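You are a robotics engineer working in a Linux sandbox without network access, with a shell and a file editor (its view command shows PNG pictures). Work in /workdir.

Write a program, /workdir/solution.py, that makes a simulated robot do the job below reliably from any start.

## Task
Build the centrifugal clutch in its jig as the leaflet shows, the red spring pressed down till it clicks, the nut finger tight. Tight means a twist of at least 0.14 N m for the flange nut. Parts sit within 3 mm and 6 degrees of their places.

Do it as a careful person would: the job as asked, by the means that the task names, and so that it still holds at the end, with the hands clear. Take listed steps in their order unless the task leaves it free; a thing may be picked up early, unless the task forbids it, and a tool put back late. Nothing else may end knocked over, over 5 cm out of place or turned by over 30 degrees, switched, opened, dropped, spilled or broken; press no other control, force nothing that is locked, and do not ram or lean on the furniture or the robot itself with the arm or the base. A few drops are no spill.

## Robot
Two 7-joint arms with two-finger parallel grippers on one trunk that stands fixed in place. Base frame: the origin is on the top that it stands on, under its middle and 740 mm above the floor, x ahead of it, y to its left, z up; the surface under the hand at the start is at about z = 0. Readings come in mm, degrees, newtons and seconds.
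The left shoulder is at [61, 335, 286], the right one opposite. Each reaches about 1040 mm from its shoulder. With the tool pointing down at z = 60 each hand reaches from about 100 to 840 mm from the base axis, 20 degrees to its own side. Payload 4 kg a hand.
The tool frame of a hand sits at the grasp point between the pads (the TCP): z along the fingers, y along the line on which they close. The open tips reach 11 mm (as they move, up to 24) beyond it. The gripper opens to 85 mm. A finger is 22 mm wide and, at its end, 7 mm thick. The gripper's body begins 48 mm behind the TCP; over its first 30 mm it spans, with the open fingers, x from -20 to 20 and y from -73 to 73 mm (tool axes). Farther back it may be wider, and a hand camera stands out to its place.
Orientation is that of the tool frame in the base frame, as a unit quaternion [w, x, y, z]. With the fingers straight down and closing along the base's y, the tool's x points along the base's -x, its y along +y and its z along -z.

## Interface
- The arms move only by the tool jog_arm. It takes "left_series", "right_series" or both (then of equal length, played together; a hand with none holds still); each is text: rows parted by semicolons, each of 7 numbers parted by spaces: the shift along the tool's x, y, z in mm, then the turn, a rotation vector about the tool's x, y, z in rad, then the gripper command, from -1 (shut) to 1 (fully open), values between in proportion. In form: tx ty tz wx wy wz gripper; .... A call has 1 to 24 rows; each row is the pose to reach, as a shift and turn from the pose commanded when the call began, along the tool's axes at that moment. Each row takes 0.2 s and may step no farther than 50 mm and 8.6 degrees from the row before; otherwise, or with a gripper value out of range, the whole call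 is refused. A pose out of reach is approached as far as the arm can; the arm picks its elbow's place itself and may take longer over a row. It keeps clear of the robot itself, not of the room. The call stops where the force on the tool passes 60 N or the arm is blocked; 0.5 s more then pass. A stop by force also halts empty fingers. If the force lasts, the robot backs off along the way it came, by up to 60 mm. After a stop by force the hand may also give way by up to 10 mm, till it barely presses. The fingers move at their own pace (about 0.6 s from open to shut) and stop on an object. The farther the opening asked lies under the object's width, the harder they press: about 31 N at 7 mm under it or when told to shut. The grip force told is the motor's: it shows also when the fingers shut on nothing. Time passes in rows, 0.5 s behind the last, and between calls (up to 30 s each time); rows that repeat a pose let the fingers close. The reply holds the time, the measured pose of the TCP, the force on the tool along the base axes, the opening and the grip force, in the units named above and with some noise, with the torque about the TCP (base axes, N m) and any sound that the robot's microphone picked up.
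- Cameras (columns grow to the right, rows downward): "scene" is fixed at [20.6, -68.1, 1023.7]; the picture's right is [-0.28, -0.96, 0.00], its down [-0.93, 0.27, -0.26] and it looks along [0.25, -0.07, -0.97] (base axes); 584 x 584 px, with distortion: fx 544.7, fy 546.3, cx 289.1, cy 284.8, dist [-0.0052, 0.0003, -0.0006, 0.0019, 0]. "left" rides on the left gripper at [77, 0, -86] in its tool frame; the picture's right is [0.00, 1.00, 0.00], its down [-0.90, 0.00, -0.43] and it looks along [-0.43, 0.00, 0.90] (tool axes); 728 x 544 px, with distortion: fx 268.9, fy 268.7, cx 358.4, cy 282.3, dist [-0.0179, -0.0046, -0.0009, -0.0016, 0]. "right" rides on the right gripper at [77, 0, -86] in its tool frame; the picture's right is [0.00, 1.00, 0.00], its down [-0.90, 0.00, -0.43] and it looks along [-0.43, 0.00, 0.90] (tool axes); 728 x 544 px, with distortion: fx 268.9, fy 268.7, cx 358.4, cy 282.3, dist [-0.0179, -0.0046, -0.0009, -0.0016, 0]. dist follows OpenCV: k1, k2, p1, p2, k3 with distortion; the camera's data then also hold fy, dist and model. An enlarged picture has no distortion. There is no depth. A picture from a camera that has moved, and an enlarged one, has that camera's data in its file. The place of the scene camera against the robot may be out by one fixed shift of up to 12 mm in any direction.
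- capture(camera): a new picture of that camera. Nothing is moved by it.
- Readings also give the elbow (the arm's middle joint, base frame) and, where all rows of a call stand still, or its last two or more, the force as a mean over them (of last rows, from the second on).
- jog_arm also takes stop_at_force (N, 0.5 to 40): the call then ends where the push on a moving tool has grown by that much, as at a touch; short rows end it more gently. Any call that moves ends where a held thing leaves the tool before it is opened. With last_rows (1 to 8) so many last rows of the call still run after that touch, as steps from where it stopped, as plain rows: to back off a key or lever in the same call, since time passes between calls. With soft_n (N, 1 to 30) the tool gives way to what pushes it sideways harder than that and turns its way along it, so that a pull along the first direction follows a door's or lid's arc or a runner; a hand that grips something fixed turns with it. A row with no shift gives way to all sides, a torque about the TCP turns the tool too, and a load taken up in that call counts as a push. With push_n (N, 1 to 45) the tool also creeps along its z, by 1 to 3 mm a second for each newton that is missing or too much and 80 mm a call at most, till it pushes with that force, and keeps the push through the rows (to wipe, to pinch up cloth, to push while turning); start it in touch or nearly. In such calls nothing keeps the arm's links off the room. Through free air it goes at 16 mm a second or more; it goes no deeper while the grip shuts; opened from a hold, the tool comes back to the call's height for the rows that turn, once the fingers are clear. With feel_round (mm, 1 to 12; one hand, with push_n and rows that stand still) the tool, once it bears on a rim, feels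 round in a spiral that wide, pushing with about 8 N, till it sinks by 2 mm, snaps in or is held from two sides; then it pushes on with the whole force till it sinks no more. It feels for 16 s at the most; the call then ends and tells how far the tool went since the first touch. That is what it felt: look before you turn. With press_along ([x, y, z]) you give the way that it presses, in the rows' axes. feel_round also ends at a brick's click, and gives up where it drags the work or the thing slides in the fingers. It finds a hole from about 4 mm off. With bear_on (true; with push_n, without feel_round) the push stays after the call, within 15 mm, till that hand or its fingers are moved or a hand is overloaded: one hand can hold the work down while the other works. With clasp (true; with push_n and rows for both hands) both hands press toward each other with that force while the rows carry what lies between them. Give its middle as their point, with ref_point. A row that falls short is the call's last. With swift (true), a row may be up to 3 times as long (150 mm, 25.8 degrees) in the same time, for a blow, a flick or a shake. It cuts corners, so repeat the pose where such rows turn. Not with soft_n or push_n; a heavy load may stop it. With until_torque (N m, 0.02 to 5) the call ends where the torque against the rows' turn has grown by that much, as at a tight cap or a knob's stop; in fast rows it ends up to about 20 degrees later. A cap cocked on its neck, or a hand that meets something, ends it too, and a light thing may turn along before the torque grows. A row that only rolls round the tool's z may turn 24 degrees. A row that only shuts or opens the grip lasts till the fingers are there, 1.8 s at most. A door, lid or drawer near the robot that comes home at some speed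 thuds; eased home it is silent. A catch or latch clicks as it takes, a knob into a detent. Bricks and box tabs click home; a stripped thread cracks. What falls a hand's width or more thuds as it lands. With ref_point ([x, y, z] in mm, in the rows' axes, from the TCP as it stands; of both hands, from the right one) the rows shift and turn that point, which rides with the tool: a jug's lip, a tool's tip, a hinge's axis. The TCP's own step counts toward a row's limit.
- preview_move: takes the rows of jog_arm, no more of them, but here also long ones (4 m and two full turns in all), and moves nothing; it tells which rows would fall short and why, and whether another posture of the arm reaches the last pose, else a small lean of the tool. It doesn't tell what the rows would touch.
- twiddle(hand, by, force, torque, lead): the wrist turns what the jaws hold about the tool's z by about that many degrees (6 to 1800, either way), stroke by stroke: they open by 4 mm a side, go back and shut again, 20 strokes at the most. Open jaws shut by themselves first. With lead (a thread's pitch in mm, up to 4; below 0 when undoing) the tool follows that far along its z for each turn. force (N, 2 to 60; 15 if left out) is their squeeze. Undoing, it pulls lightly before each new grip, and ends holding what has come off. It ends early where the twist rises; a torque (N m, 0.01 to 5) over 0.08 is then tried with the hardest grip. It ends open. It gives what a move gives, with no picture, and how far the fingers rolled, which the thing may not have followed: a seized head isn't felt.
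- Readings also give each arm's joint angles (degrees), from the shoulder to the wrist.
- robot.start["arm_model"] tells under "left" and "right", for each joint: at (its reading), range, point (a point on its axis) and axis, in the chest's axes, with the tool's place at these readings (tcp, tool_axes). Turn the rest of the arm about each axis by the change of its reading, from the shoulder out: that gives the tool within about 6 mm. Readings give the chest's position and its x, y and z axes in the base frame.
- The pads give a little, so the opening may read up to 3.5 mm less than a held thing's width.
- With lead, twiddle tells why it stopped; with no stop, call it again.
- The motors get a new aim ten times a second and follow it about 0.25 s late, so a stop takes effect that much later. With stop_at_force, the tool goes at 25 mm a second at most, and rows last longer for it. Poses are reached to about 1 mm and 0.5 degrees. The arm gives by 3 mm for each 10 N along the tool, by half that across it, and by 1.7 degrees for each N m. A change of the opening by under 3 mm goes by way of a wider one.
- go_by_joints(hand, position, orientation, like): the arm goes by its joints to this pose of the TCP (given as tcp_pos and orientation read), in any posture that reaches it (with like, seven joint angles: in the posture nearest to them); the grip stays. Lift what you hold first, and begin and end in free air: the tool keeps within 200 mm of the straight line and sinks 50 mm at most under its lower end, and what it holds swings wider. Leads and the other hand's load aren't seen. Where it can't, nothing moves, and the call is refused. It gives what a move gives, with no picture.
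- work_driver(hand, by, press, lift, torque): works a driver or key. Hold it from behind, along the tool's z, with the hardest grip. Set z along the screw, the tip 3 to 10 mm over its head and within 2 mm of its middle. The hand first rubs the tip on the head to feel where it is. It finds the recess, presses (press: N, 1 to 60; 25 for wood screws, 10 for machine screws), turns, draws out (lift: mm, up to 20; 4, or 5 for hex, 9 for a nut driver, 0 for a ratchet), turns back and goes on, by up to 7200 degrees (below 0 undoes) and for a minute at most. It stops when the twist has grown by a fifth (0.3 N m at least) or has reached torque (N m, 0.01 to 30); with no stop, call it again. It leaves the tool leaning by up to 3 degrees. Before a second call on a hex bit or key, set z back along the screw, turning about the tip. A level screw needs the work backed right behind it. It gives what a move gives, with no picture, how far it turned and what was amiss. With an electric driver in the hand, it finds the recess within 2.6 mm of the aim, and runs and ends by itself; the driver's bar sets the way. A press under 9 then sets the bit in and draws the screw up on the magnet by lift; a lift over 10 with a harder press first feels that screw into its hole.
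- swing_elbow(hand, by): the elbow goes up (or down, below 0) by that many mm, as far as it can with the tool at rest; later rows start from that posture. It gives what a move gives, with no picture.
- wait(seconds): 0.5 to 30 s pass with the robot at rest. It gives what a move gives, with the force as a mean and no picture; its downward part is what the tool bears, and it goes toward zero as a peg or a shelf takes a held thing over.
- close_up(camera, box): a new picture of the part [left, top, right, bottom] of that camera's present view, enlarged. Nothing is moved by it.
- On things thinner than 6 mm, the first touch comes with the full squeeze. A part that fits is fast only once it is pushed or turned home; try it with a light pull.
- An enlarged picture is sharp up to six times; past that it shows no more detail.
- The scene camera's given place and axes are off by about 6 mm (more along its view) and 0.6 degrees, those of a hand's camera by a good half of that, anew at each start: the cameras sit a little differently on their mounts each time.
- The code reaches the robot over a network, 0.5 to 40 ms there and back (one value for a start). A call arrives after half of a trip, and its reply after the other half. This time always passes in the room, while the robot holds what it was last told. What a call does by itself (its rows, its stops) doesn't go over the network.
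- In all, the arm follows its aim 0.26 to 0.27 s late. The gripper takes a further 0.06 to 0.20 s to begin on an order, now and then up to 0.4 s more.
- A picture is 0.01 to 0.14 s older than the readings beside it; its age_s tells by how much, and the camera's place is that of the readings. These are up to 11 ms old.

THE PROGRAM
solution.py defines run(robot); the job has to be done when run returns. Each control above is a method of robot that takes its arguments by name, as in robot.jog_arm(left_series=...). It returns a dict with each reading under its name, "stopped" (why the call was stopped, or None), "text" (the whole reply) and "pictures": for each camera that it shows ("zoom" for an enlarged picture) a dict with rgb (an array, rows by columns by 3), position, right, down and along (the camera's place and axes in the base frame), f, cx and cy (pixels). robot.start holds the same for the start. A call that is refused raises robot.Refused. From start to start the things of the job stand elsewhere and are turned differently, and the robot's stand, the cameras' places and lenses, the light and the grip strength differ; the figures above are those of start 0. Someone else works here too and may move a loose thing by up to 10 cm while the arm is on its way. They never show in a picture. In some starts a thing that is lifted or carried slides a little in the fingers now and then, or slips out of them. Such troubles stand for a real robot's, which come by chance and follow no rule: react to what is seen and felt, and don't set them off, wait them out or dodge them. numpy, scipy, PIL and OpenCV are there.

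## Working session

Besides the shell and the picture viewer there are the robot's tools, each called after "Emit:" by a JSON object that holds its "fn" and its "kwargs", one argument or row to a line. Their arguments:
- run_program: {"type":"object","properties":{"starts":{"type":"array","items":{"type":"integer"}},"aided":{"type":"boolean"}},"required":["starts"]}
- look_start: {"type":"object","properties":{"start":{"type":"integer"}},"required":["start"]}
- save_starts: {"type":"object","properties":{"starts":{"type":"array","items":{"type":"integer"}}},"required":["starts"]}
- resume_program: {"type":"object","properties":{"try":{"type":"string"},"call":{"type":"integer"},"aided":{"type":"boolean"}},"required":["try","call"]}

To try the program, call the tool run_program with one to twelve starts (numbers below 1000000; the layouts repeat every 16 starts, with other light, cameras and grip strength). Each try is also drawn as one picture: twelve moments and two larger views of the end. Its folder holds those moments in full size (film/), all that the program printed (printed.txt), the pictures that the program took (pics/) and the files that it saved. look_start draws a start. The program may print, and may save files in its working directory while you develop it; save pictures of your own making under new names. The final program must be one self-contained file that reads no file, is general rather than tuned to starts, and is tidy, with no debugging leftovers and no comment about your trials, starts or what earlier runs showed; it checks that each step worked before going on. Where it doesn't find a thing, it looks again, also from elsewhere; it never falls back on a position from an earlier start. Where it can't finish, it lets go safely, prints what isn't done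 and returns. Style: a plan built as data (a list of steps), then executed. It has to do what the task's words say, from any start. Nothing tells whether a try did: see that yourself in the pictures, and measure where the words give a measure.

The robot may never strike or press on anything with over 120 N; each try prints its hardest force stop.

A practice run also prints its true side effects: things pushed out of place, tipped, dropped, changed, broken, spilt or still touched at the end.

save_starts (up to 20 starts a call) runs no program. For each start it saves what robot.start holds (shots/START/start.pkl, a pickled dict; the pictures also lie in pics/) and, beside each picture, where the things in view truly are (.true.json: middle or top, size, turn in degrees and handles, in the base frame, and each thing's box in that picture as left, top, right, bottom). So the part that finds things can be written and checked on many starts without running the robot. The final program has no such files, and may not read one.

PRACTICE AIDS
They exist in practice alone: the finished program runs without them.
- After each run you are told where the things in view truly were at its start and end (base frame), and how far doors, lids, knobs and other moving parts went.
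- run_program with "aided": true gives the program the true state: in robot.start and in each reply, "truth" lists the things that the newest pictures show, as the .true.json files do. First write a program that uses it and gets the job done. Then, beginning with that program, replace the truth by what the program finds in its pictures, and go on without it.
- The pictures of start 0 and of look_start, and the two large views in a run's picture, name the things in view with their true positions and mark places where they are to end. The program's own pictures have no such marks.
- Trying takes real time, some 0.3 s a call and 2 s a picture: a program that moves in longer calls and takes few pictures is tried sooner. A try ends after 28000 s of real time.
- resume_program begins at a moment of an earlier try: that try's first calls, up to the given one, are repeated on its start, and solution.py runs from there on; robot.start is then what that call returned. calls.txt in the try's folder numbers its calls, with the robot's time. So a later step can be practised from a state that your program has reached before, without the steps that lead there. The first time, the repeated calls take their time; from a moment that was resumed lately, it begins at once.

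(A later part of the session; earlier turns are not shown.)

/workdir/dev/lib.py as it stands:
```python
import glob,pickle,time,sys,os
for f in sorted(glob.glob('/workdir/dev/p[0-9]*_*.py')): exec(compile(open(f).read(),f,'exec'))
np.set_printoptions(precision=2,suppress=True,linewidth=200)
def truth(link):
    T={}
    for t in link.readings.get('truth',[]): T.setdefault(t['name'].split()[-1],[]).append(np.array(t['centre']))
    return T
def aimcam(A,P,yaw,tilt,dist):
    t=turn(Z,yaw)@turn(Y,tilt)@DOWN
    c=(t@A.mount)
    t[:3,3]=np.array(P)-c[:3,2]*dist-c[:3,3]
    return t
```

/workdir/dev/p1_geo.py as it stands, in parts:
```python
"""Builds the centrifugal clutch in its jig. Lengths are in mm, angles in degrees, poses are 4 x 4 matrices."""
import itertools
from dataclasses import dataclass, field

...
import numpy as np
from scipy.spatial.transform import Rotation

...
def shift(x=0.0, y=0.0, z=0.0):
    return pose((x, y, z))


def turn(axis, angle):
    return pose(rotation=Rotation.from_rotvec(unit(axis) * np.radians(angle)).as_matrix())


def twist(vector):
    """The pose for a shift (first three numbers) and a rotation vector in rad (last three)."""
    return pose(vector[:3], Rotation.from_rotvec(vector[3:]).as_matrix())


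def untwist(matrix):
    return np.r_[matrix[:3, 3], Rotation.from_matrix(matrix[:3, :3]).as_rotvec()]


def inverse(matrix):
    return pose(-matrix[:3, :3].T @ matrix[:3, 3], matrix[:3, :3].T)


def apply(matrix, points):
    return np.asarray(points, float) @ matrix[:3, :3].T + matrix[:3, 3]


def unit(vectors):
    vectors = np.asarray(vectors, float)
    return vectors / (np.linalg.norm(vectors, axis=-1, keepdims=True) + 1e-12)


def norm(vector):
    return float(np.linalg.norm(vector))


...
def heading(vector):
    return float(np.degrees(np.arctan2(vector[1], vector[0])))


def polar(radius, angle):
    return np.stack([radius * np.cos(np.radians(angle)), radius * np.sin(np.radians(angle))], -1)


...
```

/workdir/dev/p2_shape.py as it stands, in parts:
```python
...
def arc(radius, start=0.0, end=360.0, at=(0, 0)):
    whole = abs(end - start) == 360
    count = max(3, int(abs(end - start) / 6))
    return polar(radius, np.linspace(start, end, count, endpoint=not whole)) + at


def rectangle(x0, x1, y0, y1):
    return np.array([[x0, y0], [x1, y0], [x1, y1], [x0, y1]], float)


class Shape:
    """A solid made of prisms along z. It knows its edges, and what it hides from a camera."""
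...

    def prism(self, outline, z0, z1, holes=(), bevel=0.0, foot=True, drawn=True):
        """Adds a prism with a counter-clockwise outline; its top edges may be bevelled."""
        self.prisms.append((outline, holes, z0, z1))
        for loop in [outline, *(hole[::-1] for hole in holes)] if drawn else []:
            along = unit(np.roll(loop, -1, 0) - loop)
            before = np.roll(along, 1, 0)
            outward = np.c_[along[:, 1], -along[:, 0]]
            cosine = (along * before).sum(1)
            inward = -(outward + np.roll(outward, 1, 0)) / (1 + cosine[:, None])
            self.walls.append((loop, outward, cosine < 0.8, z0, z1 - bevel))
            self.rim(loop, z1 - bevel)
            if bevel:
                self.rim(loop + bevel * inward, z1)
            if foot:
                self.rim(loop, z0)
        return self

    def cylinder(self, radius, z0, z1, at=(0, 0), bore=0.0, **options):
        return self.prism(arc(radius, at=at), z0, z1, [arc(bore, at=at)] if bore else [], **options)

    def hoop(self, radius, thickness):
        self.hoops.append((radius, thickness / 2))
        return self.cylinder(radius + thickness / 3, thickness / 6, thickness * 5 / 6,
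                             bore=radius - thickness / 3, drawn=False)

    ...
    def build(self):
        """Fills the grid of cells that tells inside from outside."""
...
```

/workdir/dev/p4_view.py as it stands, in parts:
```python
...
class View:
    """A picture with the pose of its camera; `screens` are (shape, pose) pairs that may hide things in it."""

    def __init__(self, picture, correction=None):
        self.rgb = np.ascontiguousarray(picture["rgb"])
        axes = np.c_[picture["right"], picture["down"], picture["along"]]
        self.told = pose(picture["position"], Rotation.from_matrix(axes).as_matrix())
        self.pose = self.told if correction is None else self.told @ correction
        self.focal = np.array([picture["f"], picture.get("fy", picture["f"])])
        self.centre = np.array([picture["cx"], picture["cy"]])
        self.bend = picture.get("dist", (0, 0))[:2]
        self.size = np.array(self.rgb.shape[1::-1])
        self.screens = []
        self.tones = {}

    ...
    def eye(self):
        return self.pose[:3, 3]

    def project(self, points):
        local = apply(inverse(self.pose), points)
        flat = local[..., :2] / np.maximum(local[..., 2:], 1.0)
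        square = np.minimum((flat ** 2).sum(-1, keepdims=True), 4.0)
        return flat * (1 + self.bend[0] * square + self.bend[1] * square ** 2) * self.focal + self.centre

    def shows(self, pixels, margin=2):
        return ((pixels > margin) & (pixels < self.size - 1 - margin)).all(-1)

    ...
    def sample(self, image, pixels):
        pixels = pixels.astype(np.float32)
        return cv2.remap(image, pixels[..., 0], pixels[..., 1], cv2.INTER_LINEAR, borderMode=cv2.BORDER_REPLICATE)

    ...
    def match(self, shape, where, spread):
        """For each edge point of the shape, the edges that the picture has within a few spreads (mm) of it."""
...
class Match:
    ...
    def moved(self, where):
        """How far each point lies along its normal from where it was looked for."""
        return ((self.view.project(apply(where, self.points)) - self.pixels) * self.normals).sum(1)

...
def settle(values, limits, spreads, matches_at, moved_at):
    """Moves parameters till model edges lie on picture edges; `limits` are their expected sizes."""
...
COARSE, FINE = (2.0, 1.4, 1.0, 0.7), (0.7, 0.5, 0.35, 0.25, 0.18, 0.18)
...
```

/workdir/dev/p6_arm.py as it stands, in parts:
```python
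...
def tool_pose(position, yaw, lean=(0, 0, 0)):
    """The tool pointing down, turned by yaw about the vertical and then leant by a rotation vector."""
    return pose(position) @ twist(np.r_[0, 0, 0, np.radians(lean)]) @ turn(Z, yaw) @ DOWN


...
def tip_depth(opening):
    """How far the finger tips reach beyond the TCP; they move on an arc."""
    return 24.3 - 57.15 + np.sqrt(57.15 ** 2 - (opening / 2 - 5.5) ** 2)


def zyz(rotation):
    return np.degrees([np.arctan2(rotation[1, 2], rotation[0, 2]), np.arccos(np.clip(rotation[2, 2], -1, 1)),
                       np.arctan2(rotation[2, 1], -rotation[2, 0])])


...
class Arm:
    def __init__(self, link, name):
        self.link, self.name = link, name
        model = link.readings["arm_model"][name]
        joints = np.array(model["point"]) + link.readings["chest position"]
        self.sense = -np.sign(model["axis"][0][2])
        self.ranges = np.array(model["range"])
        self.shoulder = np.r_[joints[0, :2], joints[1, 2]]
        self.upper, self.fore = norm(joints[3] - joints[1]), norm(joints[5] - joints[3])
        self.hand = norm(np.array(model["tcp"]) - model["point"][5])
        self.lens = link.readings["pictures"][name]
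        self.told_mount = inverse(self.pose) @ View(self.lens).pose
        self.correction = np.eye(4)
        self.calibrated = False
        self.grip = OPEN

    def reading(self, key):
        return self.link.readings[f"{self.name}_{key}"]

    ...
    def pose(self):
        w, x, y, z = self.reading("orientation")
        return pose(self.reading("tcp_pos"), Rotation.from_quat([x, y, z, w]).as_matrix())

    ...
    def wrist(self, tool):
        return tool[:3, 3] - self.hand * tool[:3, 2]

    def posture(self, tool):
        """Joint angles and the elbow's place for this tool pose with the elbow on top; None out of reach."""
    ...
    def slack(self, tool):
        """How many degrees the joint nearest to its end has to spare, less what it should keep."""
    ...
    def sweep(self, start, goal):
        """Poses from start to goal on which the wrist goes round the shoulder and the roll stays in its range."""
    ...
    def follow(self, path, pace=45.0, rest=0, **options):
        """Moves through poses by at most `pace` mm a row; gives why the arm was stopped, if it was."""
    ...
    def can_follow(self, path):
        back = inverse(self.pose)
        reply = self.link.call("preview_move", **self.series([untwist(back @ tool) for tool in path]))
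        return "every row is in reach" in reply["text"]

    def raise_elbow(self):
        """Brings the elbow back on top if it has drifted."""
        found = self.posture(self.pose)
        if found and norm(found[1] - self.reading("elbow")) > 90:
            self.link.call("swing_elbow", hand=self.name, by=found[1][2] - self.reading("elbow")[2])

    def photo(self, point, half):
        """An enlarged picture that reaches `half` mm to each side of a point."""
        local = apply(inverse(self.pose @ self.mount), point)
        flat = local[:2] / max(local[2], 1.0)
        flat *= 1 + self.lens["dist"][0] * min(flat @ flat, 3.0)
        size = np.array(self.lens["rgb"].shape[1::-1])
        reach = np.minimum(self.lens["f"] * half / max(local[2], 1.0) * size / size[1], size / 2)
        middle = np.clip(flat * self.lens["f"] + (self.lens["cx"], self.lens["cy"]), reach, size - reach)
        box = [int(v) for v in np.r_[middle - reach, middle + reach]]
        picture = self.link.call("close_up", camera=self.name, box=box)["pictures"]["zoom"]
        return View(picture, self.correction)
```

View /tmp/a.png

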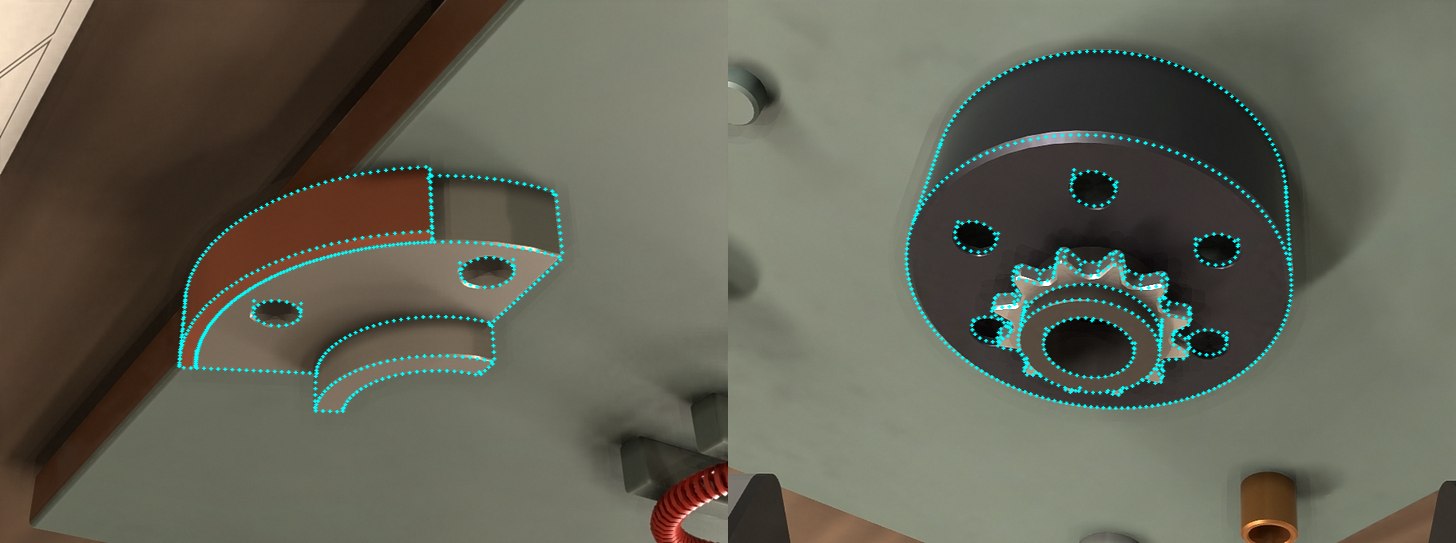

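```bash
cd /workdir; cat > /tmp/c.py <<'E'
exec(open('/workdir/dev/lib.py').read())
import json
for s in range(16):
    st=pickle.load(open(f'shots/{s}/start.pkl','rb'))
    T={t['name'].split()[-1]:t for c in('scene','left','right') for t in json.load(open(f'shots/{s}/pics/000_{c}.true.json'))['things']}
    B=shift(*T['board']['centre'])@turn(Z,T['board']['yaw'])
    line=f'{s:2d}'
    for c in('scene','left','right'):
        v=View(st['pictures'][c])
        def stat(P):
            px=v.project(apply(B,P));px=px[v.shows(px)&((px[:,1]<320)|(c=='scene'))]
            if len(px)<3: return '      -      '
            col=np.median(v.rgb[px[:,1].astype(int),px[:,0].astype(int)],0)
            return '%3d %+.2f %+.2f'%(col[1],np.log(col[0]/col[1]),np.log(col[2]/col[1]))
        g=np.array([[x,y,0] for x in range(-300,301,20) for y in range(-130,131,20)])
        w=np.array([[x,y,-14] for x in(-350,-370,350,370) for y in range(-130,131,20)])
        d=np.array([[*polar(20,a)+(0,-10),39] for a in range(0,360,20)])
        line+=' | '+stat(g)+' ; '+stat(w)+' ; '+stat(d)
    print(line)
E
python3 /tmp/c.py
```

```text
 0 | 113 -0.10 -0.12 ;  71 +0.20 -0.24 ;  89 +0.12 -0.58 | 126 -0.07 -0.14 ;  75 +0.23 -0.27 ; 169 +0.14 -0.56 | 131 -0.12 -0.10 ;  91 +0.18 -0.21 ;  93 +0.10 -0.59
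 1 | 105 -0.04 -0.13 ;  77 +0.24 -0.26 ;  75 +0.17 -0.49 | 165 -0.01 -0.15 ; 102 +0.24 -0.22 ; 188 +0.15 -0.52 | 118 -0.03 -0.13 ;  75 +0.22 -0.24 ; 102 +0.16 -0.54
 2 | 111 -0.10 -0.08 ;  70 +0.19 -0.23 ;  77 +0.08 -0.33 | 131 -0.13 -0.07 ;  73 +0.17 -0.16 ;  97 +0.09 -0.49 | 110 -0.09 -0.08 ;  63 +0.22 -0.22 ; 115 +0.13 -0.53
 3 | 117 -0.10 -0.10 ;  81 +0.20 -0.23 ;  98 +0.12 -0.58 | 113 -0.07 -0.11 ;       -       ; 165 +0.10 -0.51 |  96 -0.09 -0.14 ;       -       ;  75 +0.14 -0.67
 4 | 124 -0.16 -0.08 ; 108 +0.20 -0.28 ;  90 +0.07 -0.54 | 118 -0.07 -0.09 ;       -       ; 190 +0.10 -0.46 | 115 -0.10 -0.12 ;       -       ;  90 +0.10 -0.52
 5 | 113 -0.08 -0.13 ;  74 +0.22 -0.27 ;  93 +0.12 -0.58 | 134 -0.08 -0.13 ;  79 +0.21 -0.26 ; 235 +0.08 -0.50 | 110 -0.06 -0.16 ;  87 +0.23 -0.26 ;  82 +0.16 -0.65
 6 | 124 -0.05 -0.17 ;  87 +0.25 -0.29 ;  99 +0.17 -0.55 | 164 -0.17 -0.07 ; 100 +0.09 -0.13 ; 155 +0.01 -0.49 | 138 -0.04 -0.16 ; 100 +0.28 -0.29 ; 109 +0.18 -0.61
 7 | 100 -0.11 -0.05 ;  76 +0.20 -0.16 ;  71 +0.11 -0.49 | 105 -0.11 -0.05 ;  70 +0.19 -0.17 ; 104 +0.10 -0.45 | 121 -0.25 +0.00 ;  94 +0.04 -0.12 ;  93 -0.02 -0.46
 8 | 121 -0.10 -0.09 ;  82 +0.20 -0.24 ;  95 +0.13 -0.58 | 109 -0.10 -0.09 ;  69 +0.21 -0.22 ; 148 +0.08 -0.50 | 135 -0.13 -0.08 ; 115 +0.16 -0.19 ; 109 +0.10 -0.43
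 9 | 102 -0.07 -0.13 ;  72 +0.24 -0.25 ;  65 +0.14 -0.35 | 117 -0.03 -0.12 ;  79 +0.23 -0.23 ; 129 +0.15 -0.50 | 117 -0.11 -0.09 ; 100 +0.16 -0.18 ; 101 +0.10 -0.53
10 | 125 -0.10 -0.10 ;  79 +0.20 -0.22 ; 183 +0.00 -0.01 | 132 -0.04 -0.14 ;       -       ; 221 +0.12 -0.52 | 121 -0.11 -0.10 ;       -       ;  90 +0.09 -0.54
11 | 118 -0.16 -0.07 ;  78 +0.15 -0.21 ;  95 +0.07 -0.53 | 135 -0.07 -0.09 ;  79 +0.19 -0.20 ; 150 +0.10 -0.45 | 121 -0.08 -0.12 ;  93 +0.28 -0.25 ;  91 +0.13 -0.55
12 | 116 -0.13 -0.13 ;  97 +0.17 -0.28 ;  97 +0.07 -0.58 | 113 -0.09 -0.09 ;  83 +0.20 -0.20 ; 126 +0.10 -0.55 |  94 -0.08 -0.14 ;  77 +0.22 -0.25 ;  66 +0.15 -0.58
13 | 116 -0.06 -0.10 ;  83 +0.23 -0.23 ;  96 +0.15 -0.50 | 131 -0.10 -0.11 ;  81 +0.20 -0.21 ; 204 +0.11 -0.52 | 117 -0.07 -0.13 ;  93 +0.23 -0.24 ;  83 +0.14 -0.59
14 |  94 -0.03 -0.12 ;  66 +0.25 -0.26 ;  69 +0.18 -0.61 | 102 -0.02 -0.17 ;  72 +0.26 -0.27 ;  94 +0.20 -0.64 | 106 -0.05 -0.14 ;  93 +0.24 -0.24 ;  67 +0.18 -0.62
15 | 125 -0.16 -0.06 ;  92 +0.12 -0.18 ; 103 +0.06 -0.52 | 139 -0.15 -0.05 ;  98 +0.13 -0.15 ; 124 +0.07 -0.47 | 116 -0.18 -0.04 ;  91 +0.13 -0.14 ; 101 +0.01 -0.47
```

```bash
cd /workdir; cat > dev/p3_parts.py <<'E'


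# ---------------------------------------------------------------- the kit

BOARD_SIZE, BOARD_TOP = np.array([640.0, 300.0]), 14.0
LEAFLET_WIDTH, LEAFLET_DEPTH, LEAFLET_HEIGHT = 420.0, 193.0, 265.0
PIN_CIRCLE, SHORT_PIN_ANGLE = 28.0, 62.0
PLATE_TOP, SHORT_PIN_TOP, HUB_TOP, TALL_PIN_TOP, SHOULDER, SHAFT_TOP = 39.2, 47.2, 55.2, 62.2, 82.5, 96.3
THREAD_PITCH, NUT_TORQUE = 1.5, 0.22
THIRDS = (0, 120, 240)


def sector(inner, outer, start, end):
    return np.vstack([arc(outer, start, end), arc(inner, end, start)])


def back_plate_shape():
    shape = Shape(1.2).cylinder(35.5, PLATE_TOP - 2.5, PLATE_TOP, bevel=0.4)
    shape.cylinder(11, PLATE_TOP, HUB_TOP, bevel=0.75).cylinder(6, HUB_TOP, SHOULDER, bevel=0.6)
    shape.cylinder(4.9, SHOULDER, SHAFT_TOP, bevel=0.7, foot=False)
    for angle in THIRDS:
        shape.cylinder(3, PLATE_TOP, TALL_PIN_TOP, at=polar(PIN_CIRCLE, angle), bevel=1.15)
        shape.cylinder(2.5, PLATE_TOP, SHORT_PIN_TOP, at=polar(PIN_CIRCLE, angle + SHORT_PIN_ANGLE), bevel=1.15)
    return shape.build()


def shoe_shape():
    holes = [arc(3.4, at=polar(27.9, 0)), arc(3.15, at=polar(27.8, 62.3))]
    shape = Shape().prism(sector(12.9, 34, -14, 96.8), 0, 10.1, holes)
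    return shape.prism(sector(34, 36.3, 14.4, 96.8), 0.2, 10.1).prism(sector(12.9, 16.9, -14, 96.8), 10.1, 16.1).build()


def cover_shape():
    outline = np.vstack([arc(6.7, angle - 60, angle + 60, polar(PIN_CIRCLE, angle)) for angle in THIRDS])
    return Shape().prism(outline, 0, 2.4, [arc(6.5), *(arc(3.6, at=polar(PIN_CIRCLE, a)) for a in THIRDS)]).build()


def drum_shape():
    holes = [arc(9), *(arc(4.2, at=polar(28, angle)) for angle in range(0, 360, 60))]
    teeth = np.vstack([polar(np.array([16.7, 20.4, 20.4, 16.7]), angle + np.array([-9, -2, 2, 9]))
                       for angle in range(15, 360, 30)])
    shape = Shape(1.5).cylinder(40.3, 0, 25, bore=37.3, drawn=False).cylinder(40.3, 0, 27.3, hollow=True)
    shape.prism(arc(39.5), 25, 28, holes, foot=False).cylinder(14.1, 28, 43.4, bore=9, foot=False)
    return shape.prism(teeth, 35.7, 39.3, [arc(14.1)]).build()


def nut_shape():
    shape = Shape(0.7).cylinder(11, 0, 1.5, bore=5.1)
    return shape.prism(polar(9.8, np.arange(0, 360, 60)), 1.5, 11.8, [arc(5.1)], bevel=0.6).build()


def ring_shape(radius, bore, height, bevel):
    return Shape(0.7).cylinder(radius, 0, height, bore=bore, bevel=bevel).build()


@dataclass
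class Pinch:
    """A way to hold a part: the point between the pads, the heading of the closing line, the width there,
    how far the tips reach past the point, and how far the pads sit to the side of it."""
    point: tuple
    heading: float
    width: float
    depth: float
    aside: float = 0.0
    for_fitting: bool = True


@dataclass(eq=False)
class Part:
    """A kind of part. `period` is the turn that leaves it the same (0: any); `two_faced`: it fits either way up."""
    name: str
    shape: Shape
    colour: str
    period: float
    two_faced: bool
    pinches: list
    rests: tuple = (0,)

    @property
    def height(self):
        return self.shape.high[2] - 1


def all_round(step, start, *pinch, **options):
    return [Pinch(pinch[0], angle, *pinch[1:], **options) for angle in range(start, 360, step)]


BACK_PLATE = back_plate_shape()
SHOE = Part("shoe", shoe_shape(), "steel", 360, False,
            [Pinch((14.35, 13.9, 8), 130.2, 57.9, 3, -3), Pinch((14.35, 13.9, 8), 310.2, 57.9, 3, 3)], (0, 90, 165))
SPRING = Part("spring", Shape().hoop(20.7, 5).build(), "red", 0, True, all_round(15, 0, (0, 0, 2.5), 46.4, 2))
COVER = Part("cover", cover_shape(), "dark", 120, True,
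             [Pinch((*polar(7, a), 1.2), a + flip, 55.4, 2.2) for a in THIRDS for flip in (0, 180)])
SPACER = Part("spacer", ring_shape(12, 6.35, 7.9, 0.4), "steel", 0, True, all_round(15, 0, (0, 0, 4), 24, 2.5), (0, 90))
BUSH = Part("bush", ring_shape(8.55, 6.25, 18, 0.6), "bronze", 0, True, all_round(15, 0, (0, 0, 10), 17, 5), (0, 90))
DRUM = Part("drum", drum_shape(), "dark", 60, False,
            all_round(30, 0, (0, 0, 37.5), 39.7, 6) + all_round(15, 0, (0, 0, 14), 80.6, 8, for_fitting=False),
            (0, 90, 150, 180))
WASHER = Part("washer", ring_shape(13, 5.2, 2.4, 0.3), "steel", 0, True, all_round(15, 0, (0, 0, 1.2), 26, 2))
NUT = Part("nut", nut_shape(), "brass", 60, False,
           all_round(60, 30, (0, 0, 7.5), 17, 4) + all_round(15, 0, (0, 0, 0.8), 22, 4, for_fitting=False),
           (0, 102, 180))
PARTS = (SHOE, SPRING, COVER, SPACER, BUSH, DRUM, WASHER, NUT)
E
python3 - <<'E'
s=open('/workdir/dev/p2_shape.py').read()
s=s.replace('''foot=True, drawn=True):
        """Adds a prism with a counter-clockwise outline; its top edges may be bevelled."""
        self.prisms.append((outline, holes, z0, z1))
''','''foot=True, drawn=True, hollow=False):
        """Adds a prism with a counter-clockwise outline. A hollow one has only edges, one not drawn only bulk."""
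        if not hollow:
            self.prisms.append((outline, holes, z0, z1))
''')
open('/workdir/dev/p2_shape.py','w').write(s)
s=open('/workdir/dev/p6_arm.py').read()
s=s.replace('''        self.told_mount = inverse(self.pose) @ View(self.lens).pose
''','''        self.told_mount = inverse(self.pose) @ View(self.lens).pose
        self.lever = self.told_mount[:3, :3].T @ self.told_mount[:3, 3]
''')
s=s.replace('''        return View(picture, self.correction)
''','''        view = View(picture)
        view.told[:3, 3] = self.reading("tcp_pos") + view.told[:3, :3] @ self.lever
        view.pose = view.told @ self.correction
        view.tool = view.told @ inverse(self.told_mount)
        view.screens = [(hand_shape(round(self.opening)), view.tool)]
        return view
''')
s=s.replace('''def zyz(rotation):''','''@functools.lru_cache(maxsize=8)
def hand_shape(opening):
    """What of the fingers may stand between the hand's camera and a part."""
    shape, tip = Shape(), tip_depth(opening)
    for side in (-1, 1):
        for half_width, thickness, back, front in ((11.5, 8.5, 24, -0.5), (14, 20, 40, 24), (20, 31, 60, 40)):
            across = sorted(side * (opening / 2 + np.array([-1, thickness])))
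            shape.prism(rectangle(-half_width, half_width, *across), tip - back, tip - front, drawn=False)
    return shape.prism(rectangle(-38, 38, -45, 45), -70, -55, drawn=False).build()


@functools.lru_cache(maxsize=64)
def hand_points(opening):
    """Points on the hand and wrist in the tool's frame, each with the room that it needs around it."""
    tip, inner, rows = tip_depth(opening), opening / 2, []
    for back, half_width, thickness, room in ((0, 11, 7, 0.3), (6, 11, 7, 0.3), (14, 11, 8, 0.5), (25, 13, 13, 1.5),
                                              (38, 19, 22, 3), (52, 20, 31, 4)):
        rows += [(x, side * (inner + y), tip - back, room) for side in (-1, 1)
                 for x in np.linspace(-half_width, half_width, 5) for y in (0, thickness / 2, thickness)]
    rows += [(x, y, -56, 10) for x in (-14, 0, 14) for y in np.linspace(-54, 54, 8)]
    rows += [(0, y, -80, 25) for y in (-45, 45)] + [(x, 0, -80, 25) for x in (-20, 0, 20)]
    rows += [(x, y, z, 9) for x, z in ((58, -90), (80, -80), (99, -72), (108, -98)) for y in (-22, 0, 22)]
    rows += [(50, y, -160, 35) for y in (-25, 25)] + [(0, 0, -z, 54) for z in range(115, 320, 40)]
    return np.array(rows, float)


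def zyz(rotation):''')
open('/workdir/dev/p6_arm.py','w').write(s)
s=open('/workdir/dev/p1_geo.py').read()
s=s.replace("import itertools\n","import functools\nimport itertools\n")
open('/workdir/dev/p1_geo.py','w').write(s)
s=open('/workdir/dev/p4_view.py').read()
s=s.replace("def __init__(self, picture, correction=None):","def __init__(self, picture):").replace("self.pose = self.told if correction is None else self.told @ correction","self.pose, self.tool = self.told, None")
open('/workdir/dev/p4_view.py','w').write(s)
E
cat > dev/p7_room.py <<'E'


# ---------------------------------------------------------------- the room, and ways through it

class Trouble(Exception):
    """Something didn't go as it should."""


def box_distance(points, low, high):
    beyond = np.maximum(low - points, points - high)
    return np.linalg.norm(np.maximum(beyond, 0), axis=-1) + np.minimum(beyond.max(-1), 0)


def post_distance(points, posts):
    """Distance to the nearest of upright cylinders, given as rows of x, y, radius and top."""
    side = np.linalg.norm(points[:, None, :2] - posts[:, :2], axis=2) - posts[:, 2]
    above = points[:, None, 2] - posts[:, 3]
    return (np.hypot(np.maximum(side, 0), np.maximum(above, 0)) + np.minimum(np.maximum(side, above), 0)).min(1)


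class Room:
    """What the arms must keep clear of. The board's frame lies on the table, its y toward the leaflet."""

    def __init__(self, arms):
        self.arms = arms
        self.board = None
        self.leaflet = (0.0, BOARD_SIZE[1] / 2 + 20, 1000.0)
        self.jig = None
        self.things = []

    def floor(self, point):
        inside = (np.abs(apply(inverse(self.board), point)[..., :2]) < BOARD_SIZE / 2).all(-1)
        return np.where(inside, BOARD_TOP, 0.0)

    def ground_distance(self, points):
        half = BOARD_SIZE / 2
        local = apply(inverse(self.board), points)
        return np.minimum(points[:, 2], box_distance(local, np.r_[-half, -50], np.r_[half, BOARD_TOP]))

    def leaflet_distance(self, points):
        """Distance to the leaflet, or to the wall that may stand right behind it."""
        middle, foot, half_width = self.leaflet
        along, behind, z = (apply(inverse(self.board), points) - (middle, foot, 0)).T
        face = unit([-LEAFLET_HEIGHT, 0.9 * LEAFLET_DEPTH]) @ [behind, z]
        sheet = np.maximum.reduce([np.abs(along) - half_width, face, z - LEAFLET_HEIGHT])
        return np.minimum(sheet, LEAFLET_DEPTH + 15 - behind)

    def posts(self, but=(), jig=True):
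        posts = [(0, 0, 55, 1200), *((*arm.shoulder[:2], 50, arm.shoulder[2] + 50) for arm in self.arms)]
        posts += [(*thing.middle[:2], thing.radius, thing.top) for thing in self.things if thing not in but]
        if jig and self.jig is not None:
            x, y, z = self.jig[:3, 3]
            posts += [(x, y, 52, z + 20), (x, y, 42, z + TALL_PIN_TOP + 8), (x, y, 22, z + SHOULDER), (x, y, 12, z + 100)]
        return np.array(posts, float)

    def clearance(self, arm, tool, opening, load=None, but=(), jig=True):
        """The least room to spare round the arm, and round the points of its load, with the tool at this pose."""
        hand = hand_points(round(opening))
        points, needs = [apply(tool, hand[:, :3])], [hand[:, 3]]
        found = arm.posture(tool)
        if found:
            points.append(np.linspace(arm.wrist(tool), found[1], 5)[1:])
            needs.append(np.linspace(54, 66, 4))
        if load is not None:
            points.append(apply(tool, load))
            needs.append(np.full(len(load), 6.0))
        points, needs = np.vstack(points), np.concatenate(needs)
        distance = np.minimum.reduce([self.ground_distance(points), self.leaflet_distance(points) - 3,
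                                      post_distance(points, self.posts(but, jig))])
        for other in self.arms:
            if other is not arm:
                chain = [other.reading("elbow"), other.wrist(other.pose), apply(other.pose, (0, 0, -30))]
                links = np.vstack([np.linspace(a, b, 7) for a, b in zip(chain, chain[1:])])
                sizes = np.r_[np.full(7, 62), np.linspace(62, 110, 7)]
                distance = np.minimum(distance, (np.linalg.norm(points[:, None] - links, axis=2) - sizes).min(1))
        return float((distance - needs).min())

    def in_sight(self, eye, point, but=()):
        line = point + np.arange(15, norm(eye - point), 8)[:, None] * unit(eye - point)
        return min(post_distance(line, self.posts(but)).min(), self.leaflet_distance(line).min()) > 6

    def raised(self, arm, tool, height):
        """The tool lifted to a height, and brought in or out as far as the arm needs for that."""
        outward = np.r_[unit(arm.wrist(tool)[:2] - arm.shoulder[:2]), 0]
        lifted = shift(z=max(height - tool[2, 3], 0)) @ tool
        for step in (0, -15, 15, -30, 30, -60, 60, -100):
            if arm.slack(pose(step * outward) @ lifted) > -2:
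                return pose(step * outward) @ lifted
        return lifted

    def routes(self, arm, goal, load=None, but=()):
        """Clear ways from where the tool is to the goal, the most direct first."""
        start = arm.pose
        ways = [[]] + [[self.raised(arm, start, z), self.raised(arm, goal, z)] for z in (100, 150, 190, 250, 330)]
        for z in (190, 300):
            bearing = heading(self.board[:3, 3] - arm.shoulder)
            hub = tool_pose((*arm.shoulder[:2] + polar(400, bearing), z), bearing + 180)
            ways.append([self.raised(arm, start, z), hub, self.raised(arm, goal, z)])
        least_room = min(0.0, self.clearance(arm, start, arm.grip, load, but) - 0.5)
        least_slack = min(-3.0, arm.slack(start) - 1)
        for stops in ways:
            stops = [start, *stops, goal]
            path = [tool for a, b in zip(stops, stops[1:]) if norm(a - b) > 1e-6 for tool in arm.sweep(a, b)]
            if all(arm.slack(tool) >= least_slack
                   and self.clearance(arm, tool, arm.grip, load, but) >= (
                       least_room if norm(tool[:2, 3] - start[:2, 3]) < 20 else
                       0 if norm(tool[:2, 3] - goal[:2, 3]) < 40 else 6) for tool in path):
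                yield path or [goal]

    def travel(self, arm, goal, load=None, but=(), then=()):
        """Takes the tool to the goal if there is a clear way from which the poses `then` can be reached too."""
        for path in itertools.islice(self.routes(arm, goal, load, but), 2):
            marks = [path[k] for k in np.unique(np.linspace(0, len(path) - 1, 18).astype(int))]
            if arm.can_follow([*marks, *then]):
                stopped = arm.follow(path, rest=1)
                if stopped:
                    raise Trouble(f"the {arm.name} arm was stopped on its way: {stopped}")
                arm.raise_elbow()
                return True
        return False
E
cat > dev/p5_find.py <<'E'


# ---------------------------------------------------------------- finding things

def colour_logs(rgb):
    """Log brightness, log red over green, and log blue over green."""
    r, g, b = np.moveaxis(np.log(np.asarray(rgb, np.float32) + 8), -1, 0)
    return np.stack([(r + g + b) / 3, r - g, b - g], -1)


def is_green(logs):
    return (logs[..., 1] + logs[..., 2] < -0.11) & (logs[..., 1] - logs[..., 2] < 0.24) & (logs[..., 0] > 3.9)


def plan_view(view, frame, low, high, cell, z):
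    """The picture's colour logs on a grid in a level frame, and where the picture has them."""
    grid = np.stack(np.meshgrid(*(np.arange(a, b, cell) for a, b in zip(low, high)), indexing="ij"), -1)
    world = apply(frame, np.dstack([grid, np.full(grid.shape[:2], z)]))
    pixels = view.project(world)
    seen = view.shows(pixels) & ((world - view.eye) @ view.pose[:3, 2] > 50)
    if view.tool is not None:
        local = apply(inverse(view.pose), world)
        seen &= local[..., 1] < 0.17 * local[..., 2]
    smooth = cv2.GaussianBlur(view.rgb, (0, 0), max(0.6, 0.5 * cell * view.scale(world.mean((0, 1)))))
    return grid, colour_logs(view.sample(smooth, pixels)), seen


def patches(mask, least=1):
    """The connected patches of a mask, the largest first."""
    count, labels, stats, _ = cv2.connectedComponentsWithStats(mask.astype(np.uint8))
    return [labels == k for k in sorted(range(1, count), key=lambda k: -stats[k, 4]) if stats[k, 4] >= least]


def disc(size):
    return cv2.getStructuringElement(cv2.MORPH_ELLIPSE, (size, size))


def opened(mask, size):
    return cv2.morphologyEx(mask.astype(np.uint8), cv2.MORPH_OPEN, disc(size)) > 0


def closed(mask, size):
    return cv2.morphologyEx(mask.astype(np.uint8), cv2.MORPH_CLOSE, disc(size)) > 0


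def find_board(views):
    """The green board's pose, its y toward the white leaflet; None if too little of it shows."""
    plans = [plan_view(view, np.eye(4), (0, -700), (1000, 700), 4, BOARD_TOP) for view in views]
    grid = plans[0][0]
    green = np.any([opened(is_green(logs) & seen, 7) for _, logs, seen in plans], 0)
    if green.sum() * 16 < 0.35 * BOARD_SIZE.prod():
        return None
    best = (-np.inf, None)
    evidence = np.where(green, 1.0, np.where(np.any([seen for *_, seen in plans], 0), -0.3, 0.0)).astype(np.float32)
    for yaw in np.arange(0, 180, 2.0):
        stencil = np.zeros((181, 181), np.float32)
        corners = apply(turn(Z, yaw), np.c_[rectangle(-1, 1, -1, 1) * BOARD_SIZE / 2, np.zeros(4)])[:, :2] / 4 + 90
        cv2.fillPoly(stencil, [np.round(corners[:, ::-1]).astype(np.int32)], 1.0)
        score = cv2.filter2D(evidence, -1, stencil, borderType=cv2.BORDER_CONSTANT)
        if score.max() > best[0]:
            best = (score.max(), shift(*grid[np.unravel_index(score.argmax(), score.shape)]) @ turn(Z, yaw))
    sides = (best[1], best[1] @ turn(Z, 180))
    return max(sides, key=lambda board: sum(paper_beside(view, board)[1].sum() for view in views))


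def board_colour(view, board):
    """The board's colour logs in this picture; they give the picture's brightness and colour cast."""
    _, logs, seen = plan_view(view, board, -BOARD_SIZE / 2, BOARD_SIZE / 2, 4, BOARD_TOP)
    green = is_green(logs) & seen
    return np.median(logs[green], 0) if green.sum() > 30 else None


def paper_beside(view, board):
    """A grid along the board's far side, and where it shows paper."""
    grid, logs, seen = plan_view(view, board, (-450, BOARD_SIZE[1] / 2 + 6), (450, BOARD_SIZE[1] / 2 + 130), 2, 0)
    tone = board_colour(view, board)
    if tone is None:
        return grid, np.zeros_like(seen)
    bright, red, blue = np.moveaxis(logs - tone, -1, 0)
    return grid, seen & (bright > 0.25) & (blue > -0.08) & (red < 0.24)


def find_leaflet(view, board):
    """The middle, the foot and the half width of the leaflet in the board's frame, or None."""
    grid, paper = paper_beside(view, board)
    strips = cv2.morphologyEx(paper.astype(np.uint8), cv2.MORPH_OPEN, np.ones((41, 1), np.uint8)) > 0
    if strips.sum() < 400:
        return None
    foot = grid[strips][:, 1].min()
    along = grid[strips & (grid[..., 1] < foot + 24)][:, 0]
    width = along.max() - along.min()
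    return (along.max() + along.min()) / 2, foot - 2, LEAFLET_WIDTH / 2 + 10 + max(LEAFLET_WIDTH - width, 0) / 2


def find_back_plate(view, board):
    """The middle of the brass back plate on the board, or None."""
    grid, logs, seen = plan_view(view, board, -BOARD_SIZE / 2, BOARD_SIZE / 2, 2, BOARD_TOP + PLATE_TOP)
    _, red, blue = np.moveaxis(logs - board_colour(view, board), -1, 0)
    found = patches(closed(seen & (blue < -0.22) & (red + blue < -0.03), 9), 300)
    if not found:
        return None
    middle, _ = cv2.minEnclosingCircle(grid[found[0]].astype(np.float32))
    return apply(board, (*middle, BOARD_TOP))


class EdgeMap:
    """For every direction, each pixel's nearness to an edge of that direction, at a coarse scale."""
    DIRECTIONS = 8

    def __init__(self, view, point, half, resolution):
        self.view, self.resolution = view, resolution
        scale = view.scale(point)
        self.factor = resolution / scale
        self.origin = view.project(point) - half * scale
        size = int(2 * half * resolution)
        pixels = self.origin + np.stack(np.meshgrid(np.arange(size), np.arange(size)), -1) / self.factor
        tone = view.sample(view.tone(0.5 / self.factor), pixels)
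        dx, dy = (cv2.Sobel(tone, cv2.CV_32F, *order) / 4 for order in ((1, 0), (0, 1)))
        xx, xy, yy = (dx * dx).sum(2), (dx * dy).sum(2), (dy * dy).sum(2)
        power = np.hypot(xx - yy, 2 * xy)
        angle = np.arctan2(2 * xy, xx - yy) / 2
        step = np.dstack([np.cos(angle), np.sin(angle)])
        cells = np.stack(np.meshgrid(np.arange(size), np.arange(size)), -1)
        crest = (power >= view.sample(power, cells + step)) & (power >= view.sample(power, cells - step))
        strength = power / (power + 0.13 ** 2) * crest * view.shows(pixels)
        self.maps = np.zeros((self.DIRECTIONS, size, size), np.float32)
        for k in range(self.DIRECTIONS):
            layer = (strength * np.cos(angle - k * np.pi / self.DIRECTIONS) ** 12).astype(np.float32)
            self.maps[k] = np.maximum.reduce([layer, 0.8 * cv2.dilate(layer, disc(3)), 0.45 * cv2.dilate(layer, disc(5))])

    def best_shift(self, shape, where, reach):
        """Slides the shape's outline over the picture by up to `reach` mm; gives the best score and the ray to
        the shape's middle there."""
        _, pixels, normals = self.view.outline(shape, where)
        if len(pixels) < 10:
            return 0.0, None
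        keep = slice(None, None, max(1, len(pixels) // 140))
        span, size = int(reach * self.resolution), self.maps.shape[1]
        cells = np.round((pixels[keep] - self.origin) * self.factor).astype(int) - span
        layers = np.round(np.arctan2(normals[keep, 1], normals[keep, 0]) / np.pi * self.DIRECTIONS).astype(int)
        total = np.zeros((2 * span + 1, 2 * span + 1), np.float32)
        for (x, y), layer in zip(cells, layers % self.DIRECTIONS):
            if 0 <= min(x, y) and max(x, y) + 2 * span < size:
                total += self.maps[layer, y:y + 2 * span + 1, x:x + 2 * span + 1]
        row, column = np.unravel_index(total.argmax(), total.shape)
        pixel = self.view.project(apply(where, shape.middle)) + (np.array([column, row]) - span) / self.factor
        return float(total.max()) / len(cells), self.view.ray(pixel)


def slide_to_edges(shape, guesses, view, reach, resolution=1.3):
    """Each guessed pose moved, at its own height, to where its outline suits the picture best; best first."""
    edges = EdgeMap(view, apply(guesses[0], shape.middle), 1.3 * shape.radius + reach + 12, resolution)
    scored = []
    for where in guesses:
        score, ray = edges.best_shift(shape, where, reach)
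        if ray is not None:
            middle = apply(where, shape.middle)
            scored.append((score, pose(view.eye + ray * (middle[2] - view.eye[2]) / ray[2] - middle) @ where))
    return sorted(scored, key=lambda pair: -pair[0])


def calibrate(views, places):
    """The camera's error on its mount, and the back plate's pose, from views in which it was found at `places`."""
    marks = BACK_PLATE.points[::9]
    targets = [view.project(apply(place, marks)) for view, place in zip(views, places)]
    start = pose(np.mean([place[:3, 3] for place in places], 0), places[0][:3, :3])
    limits = np.array([10, 10, 10, 1e-4, 1e-4, 0.1, 5, 5, 5, 0.012, 0.012, 0.012])

    def placed(values):
        for view in views:
            view.pose = view.told @ twist(values[6:])
        return start @ twist(values[:6])

    def misses(values):
        where = apply(placed(values), marks)
        return np.r_[np.ravel([(v.project(where) - t) / 10 for v, t in zip(views, targets)]), values / limits]

    def matches_at(values, spread):
        where = placed(values)
        return [m for m in (view.match(BACK_PLATE, where, spread) for view in views) if m]

    def moved_at(values, matches):
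        where = placed(values)
        return [m.moved(where) for m in matches]

    values = settle(least_squares(misses, np.zeros(12), x_scale=limits).x, limits, FINE, matches_at, moved_at)
    return twist(values[6:]), placed(values)
E
sed -i 's/^from scipy.spatial.transform import Rotation/from scipy.optimize import least_squares\nfrom scipy.spatial.transform import Rotation/' dev/p1_geo.py
cat > /tmp/c.py <<'E'
exec(open('/workdir/dev/lib.py').read())
import json
for s in range(16):
    st=pickle.load(open(f'shots/{s}/start.pkl','rb'))
    T={t['name'].split()[-1]:t for c in('scene','left','right') for t in json.load(open(f'shots/{s}/pics/000_{c}.true.json'))['things']}
    B=shift(*T['board']['centre'])@turn(Z,T['board']['yaw'])
    V=[View(st['pictures'][c]) for c in('scene','left','right')]
    V[1].tool=V[2].tool=np.eye(4)
    t=time.time();b=find_board(V)
    print(s,untwist(inverse(B)@b)*[1,1,1,57,57,57],np.array(find_leaflet(V[0],b)),apply(inverse(B),T['leaflet']['centre'])[:2]-[0,96.5],find_back_plate(V[0],b),T['plate']['centre'],round(time.time()-t,1))
E
python3 /tmp/c.py
```

```text
0 [  2.   4. -14.   0.   0.  -0.] [  3. 180. 220.] [  0.  183.5] [270.52 -53.45  14.  ] [270.0, -50.0, 63.0] 2.4
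1 [  2.  -8. -14.   0.   0.  -0.] [118. 154. 220.] [  0.  183.5] [252.23 -47.59  14.  ] [270.0, -50.0, 63.0] 2.0
2 [ 24.  -4. -14.   0.   0.  -0.] [  1. 182. 220.] [  0.  183.5] [261.59 -21.73  14.  ] [270.0, 0.0, 63.0] 1.9
3 [ -2.  -2. -14.   0.   0.   0.] [ -8. 180. 220.] [ -9.  181.5] [449.02  16.86  14.  ] [450.0, 20.0, 63.0] 2.2
4 [ -6.   6. -14.   0.   0.   0.] [ 57. 170. 220.] [ 57.  169.5] [443.32  22.    14.  ] [450.0, 20.0, 63.0] 2.0
5 [  0.   8. -14.   0.   0.  -0.] [ 12. 180. 220.] [  7.  180.5] [274.17  -4.63  14.  ] [270.0, 0.0, 63.0] 2.3
6 [-14.   2. -14.   0.   0.  -0.] [ 14. 180. 220.] [ 14.  182.5] [318.98 -32.81  14.  ] [320.0, -50.0, 63.0] 1.5
7 [  4.   2. -14.   0.   0.  -0.] [  2. 178. 222.] [ -3.  188.5] [309.76 -99.55  14.  ] [320.0, -100.0, 63.0] 1.7
8 [  2.   4. -14.   0.   0.  -0.] [ 16. 188. 220.] [ 23.  186.5] [272.18 -50.4   14.  ] [270.0, -50.0, 63.0] 1.8
9 [ -4.    -8.   -14.     0.     0.     1.99] [ 50. 174. 244.] [ 25.  188.5] [251.8 -90.7  14. ] [270.0, -100.0, 63.0] 1.8
10 [-10.   2. -14.   0.   0.   0.] [  2. 180. 220.] [  0.  183.5] None [450.0, 20.0, 63.0] 2.1
11 [  2.   2. -14.   0.   0.  -0.] [-55. 182. 269.] [  0.  183.5] [320.74 -46.34  14.  ] [320.0, -50.0, 63.0] 2.0
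12 [ -2.  10. -14.   0.   0.  -0.] [ 23. 182. 220.] [ 25.  182.5] [ 331.01 -145.33   14.  ] [320.0, -150.0, 63.0] 2.3
13 [ -6.  -2. -14.   0.   0.  -0.] [-48. 178. 220.] [-44.  179.5] [317.94  58.26  14.  ] [320.0, 50.0, 63.0] 2.4
14 [ 12.  -0. -14.   0.   0.  -0.] [-87. 186. 220.] [-87.  187.5] [ 265.82 -111.27   14.  ] [270.0, -100.0, 63.0] 1.9
15 [ -2.   2. -14.   0.   0.  -0.] [  2. 186. 220.] [  0.  183.5] [ 322.   -147.48   14.  ] [320.0, -150.0, 63.0] 2.1
```

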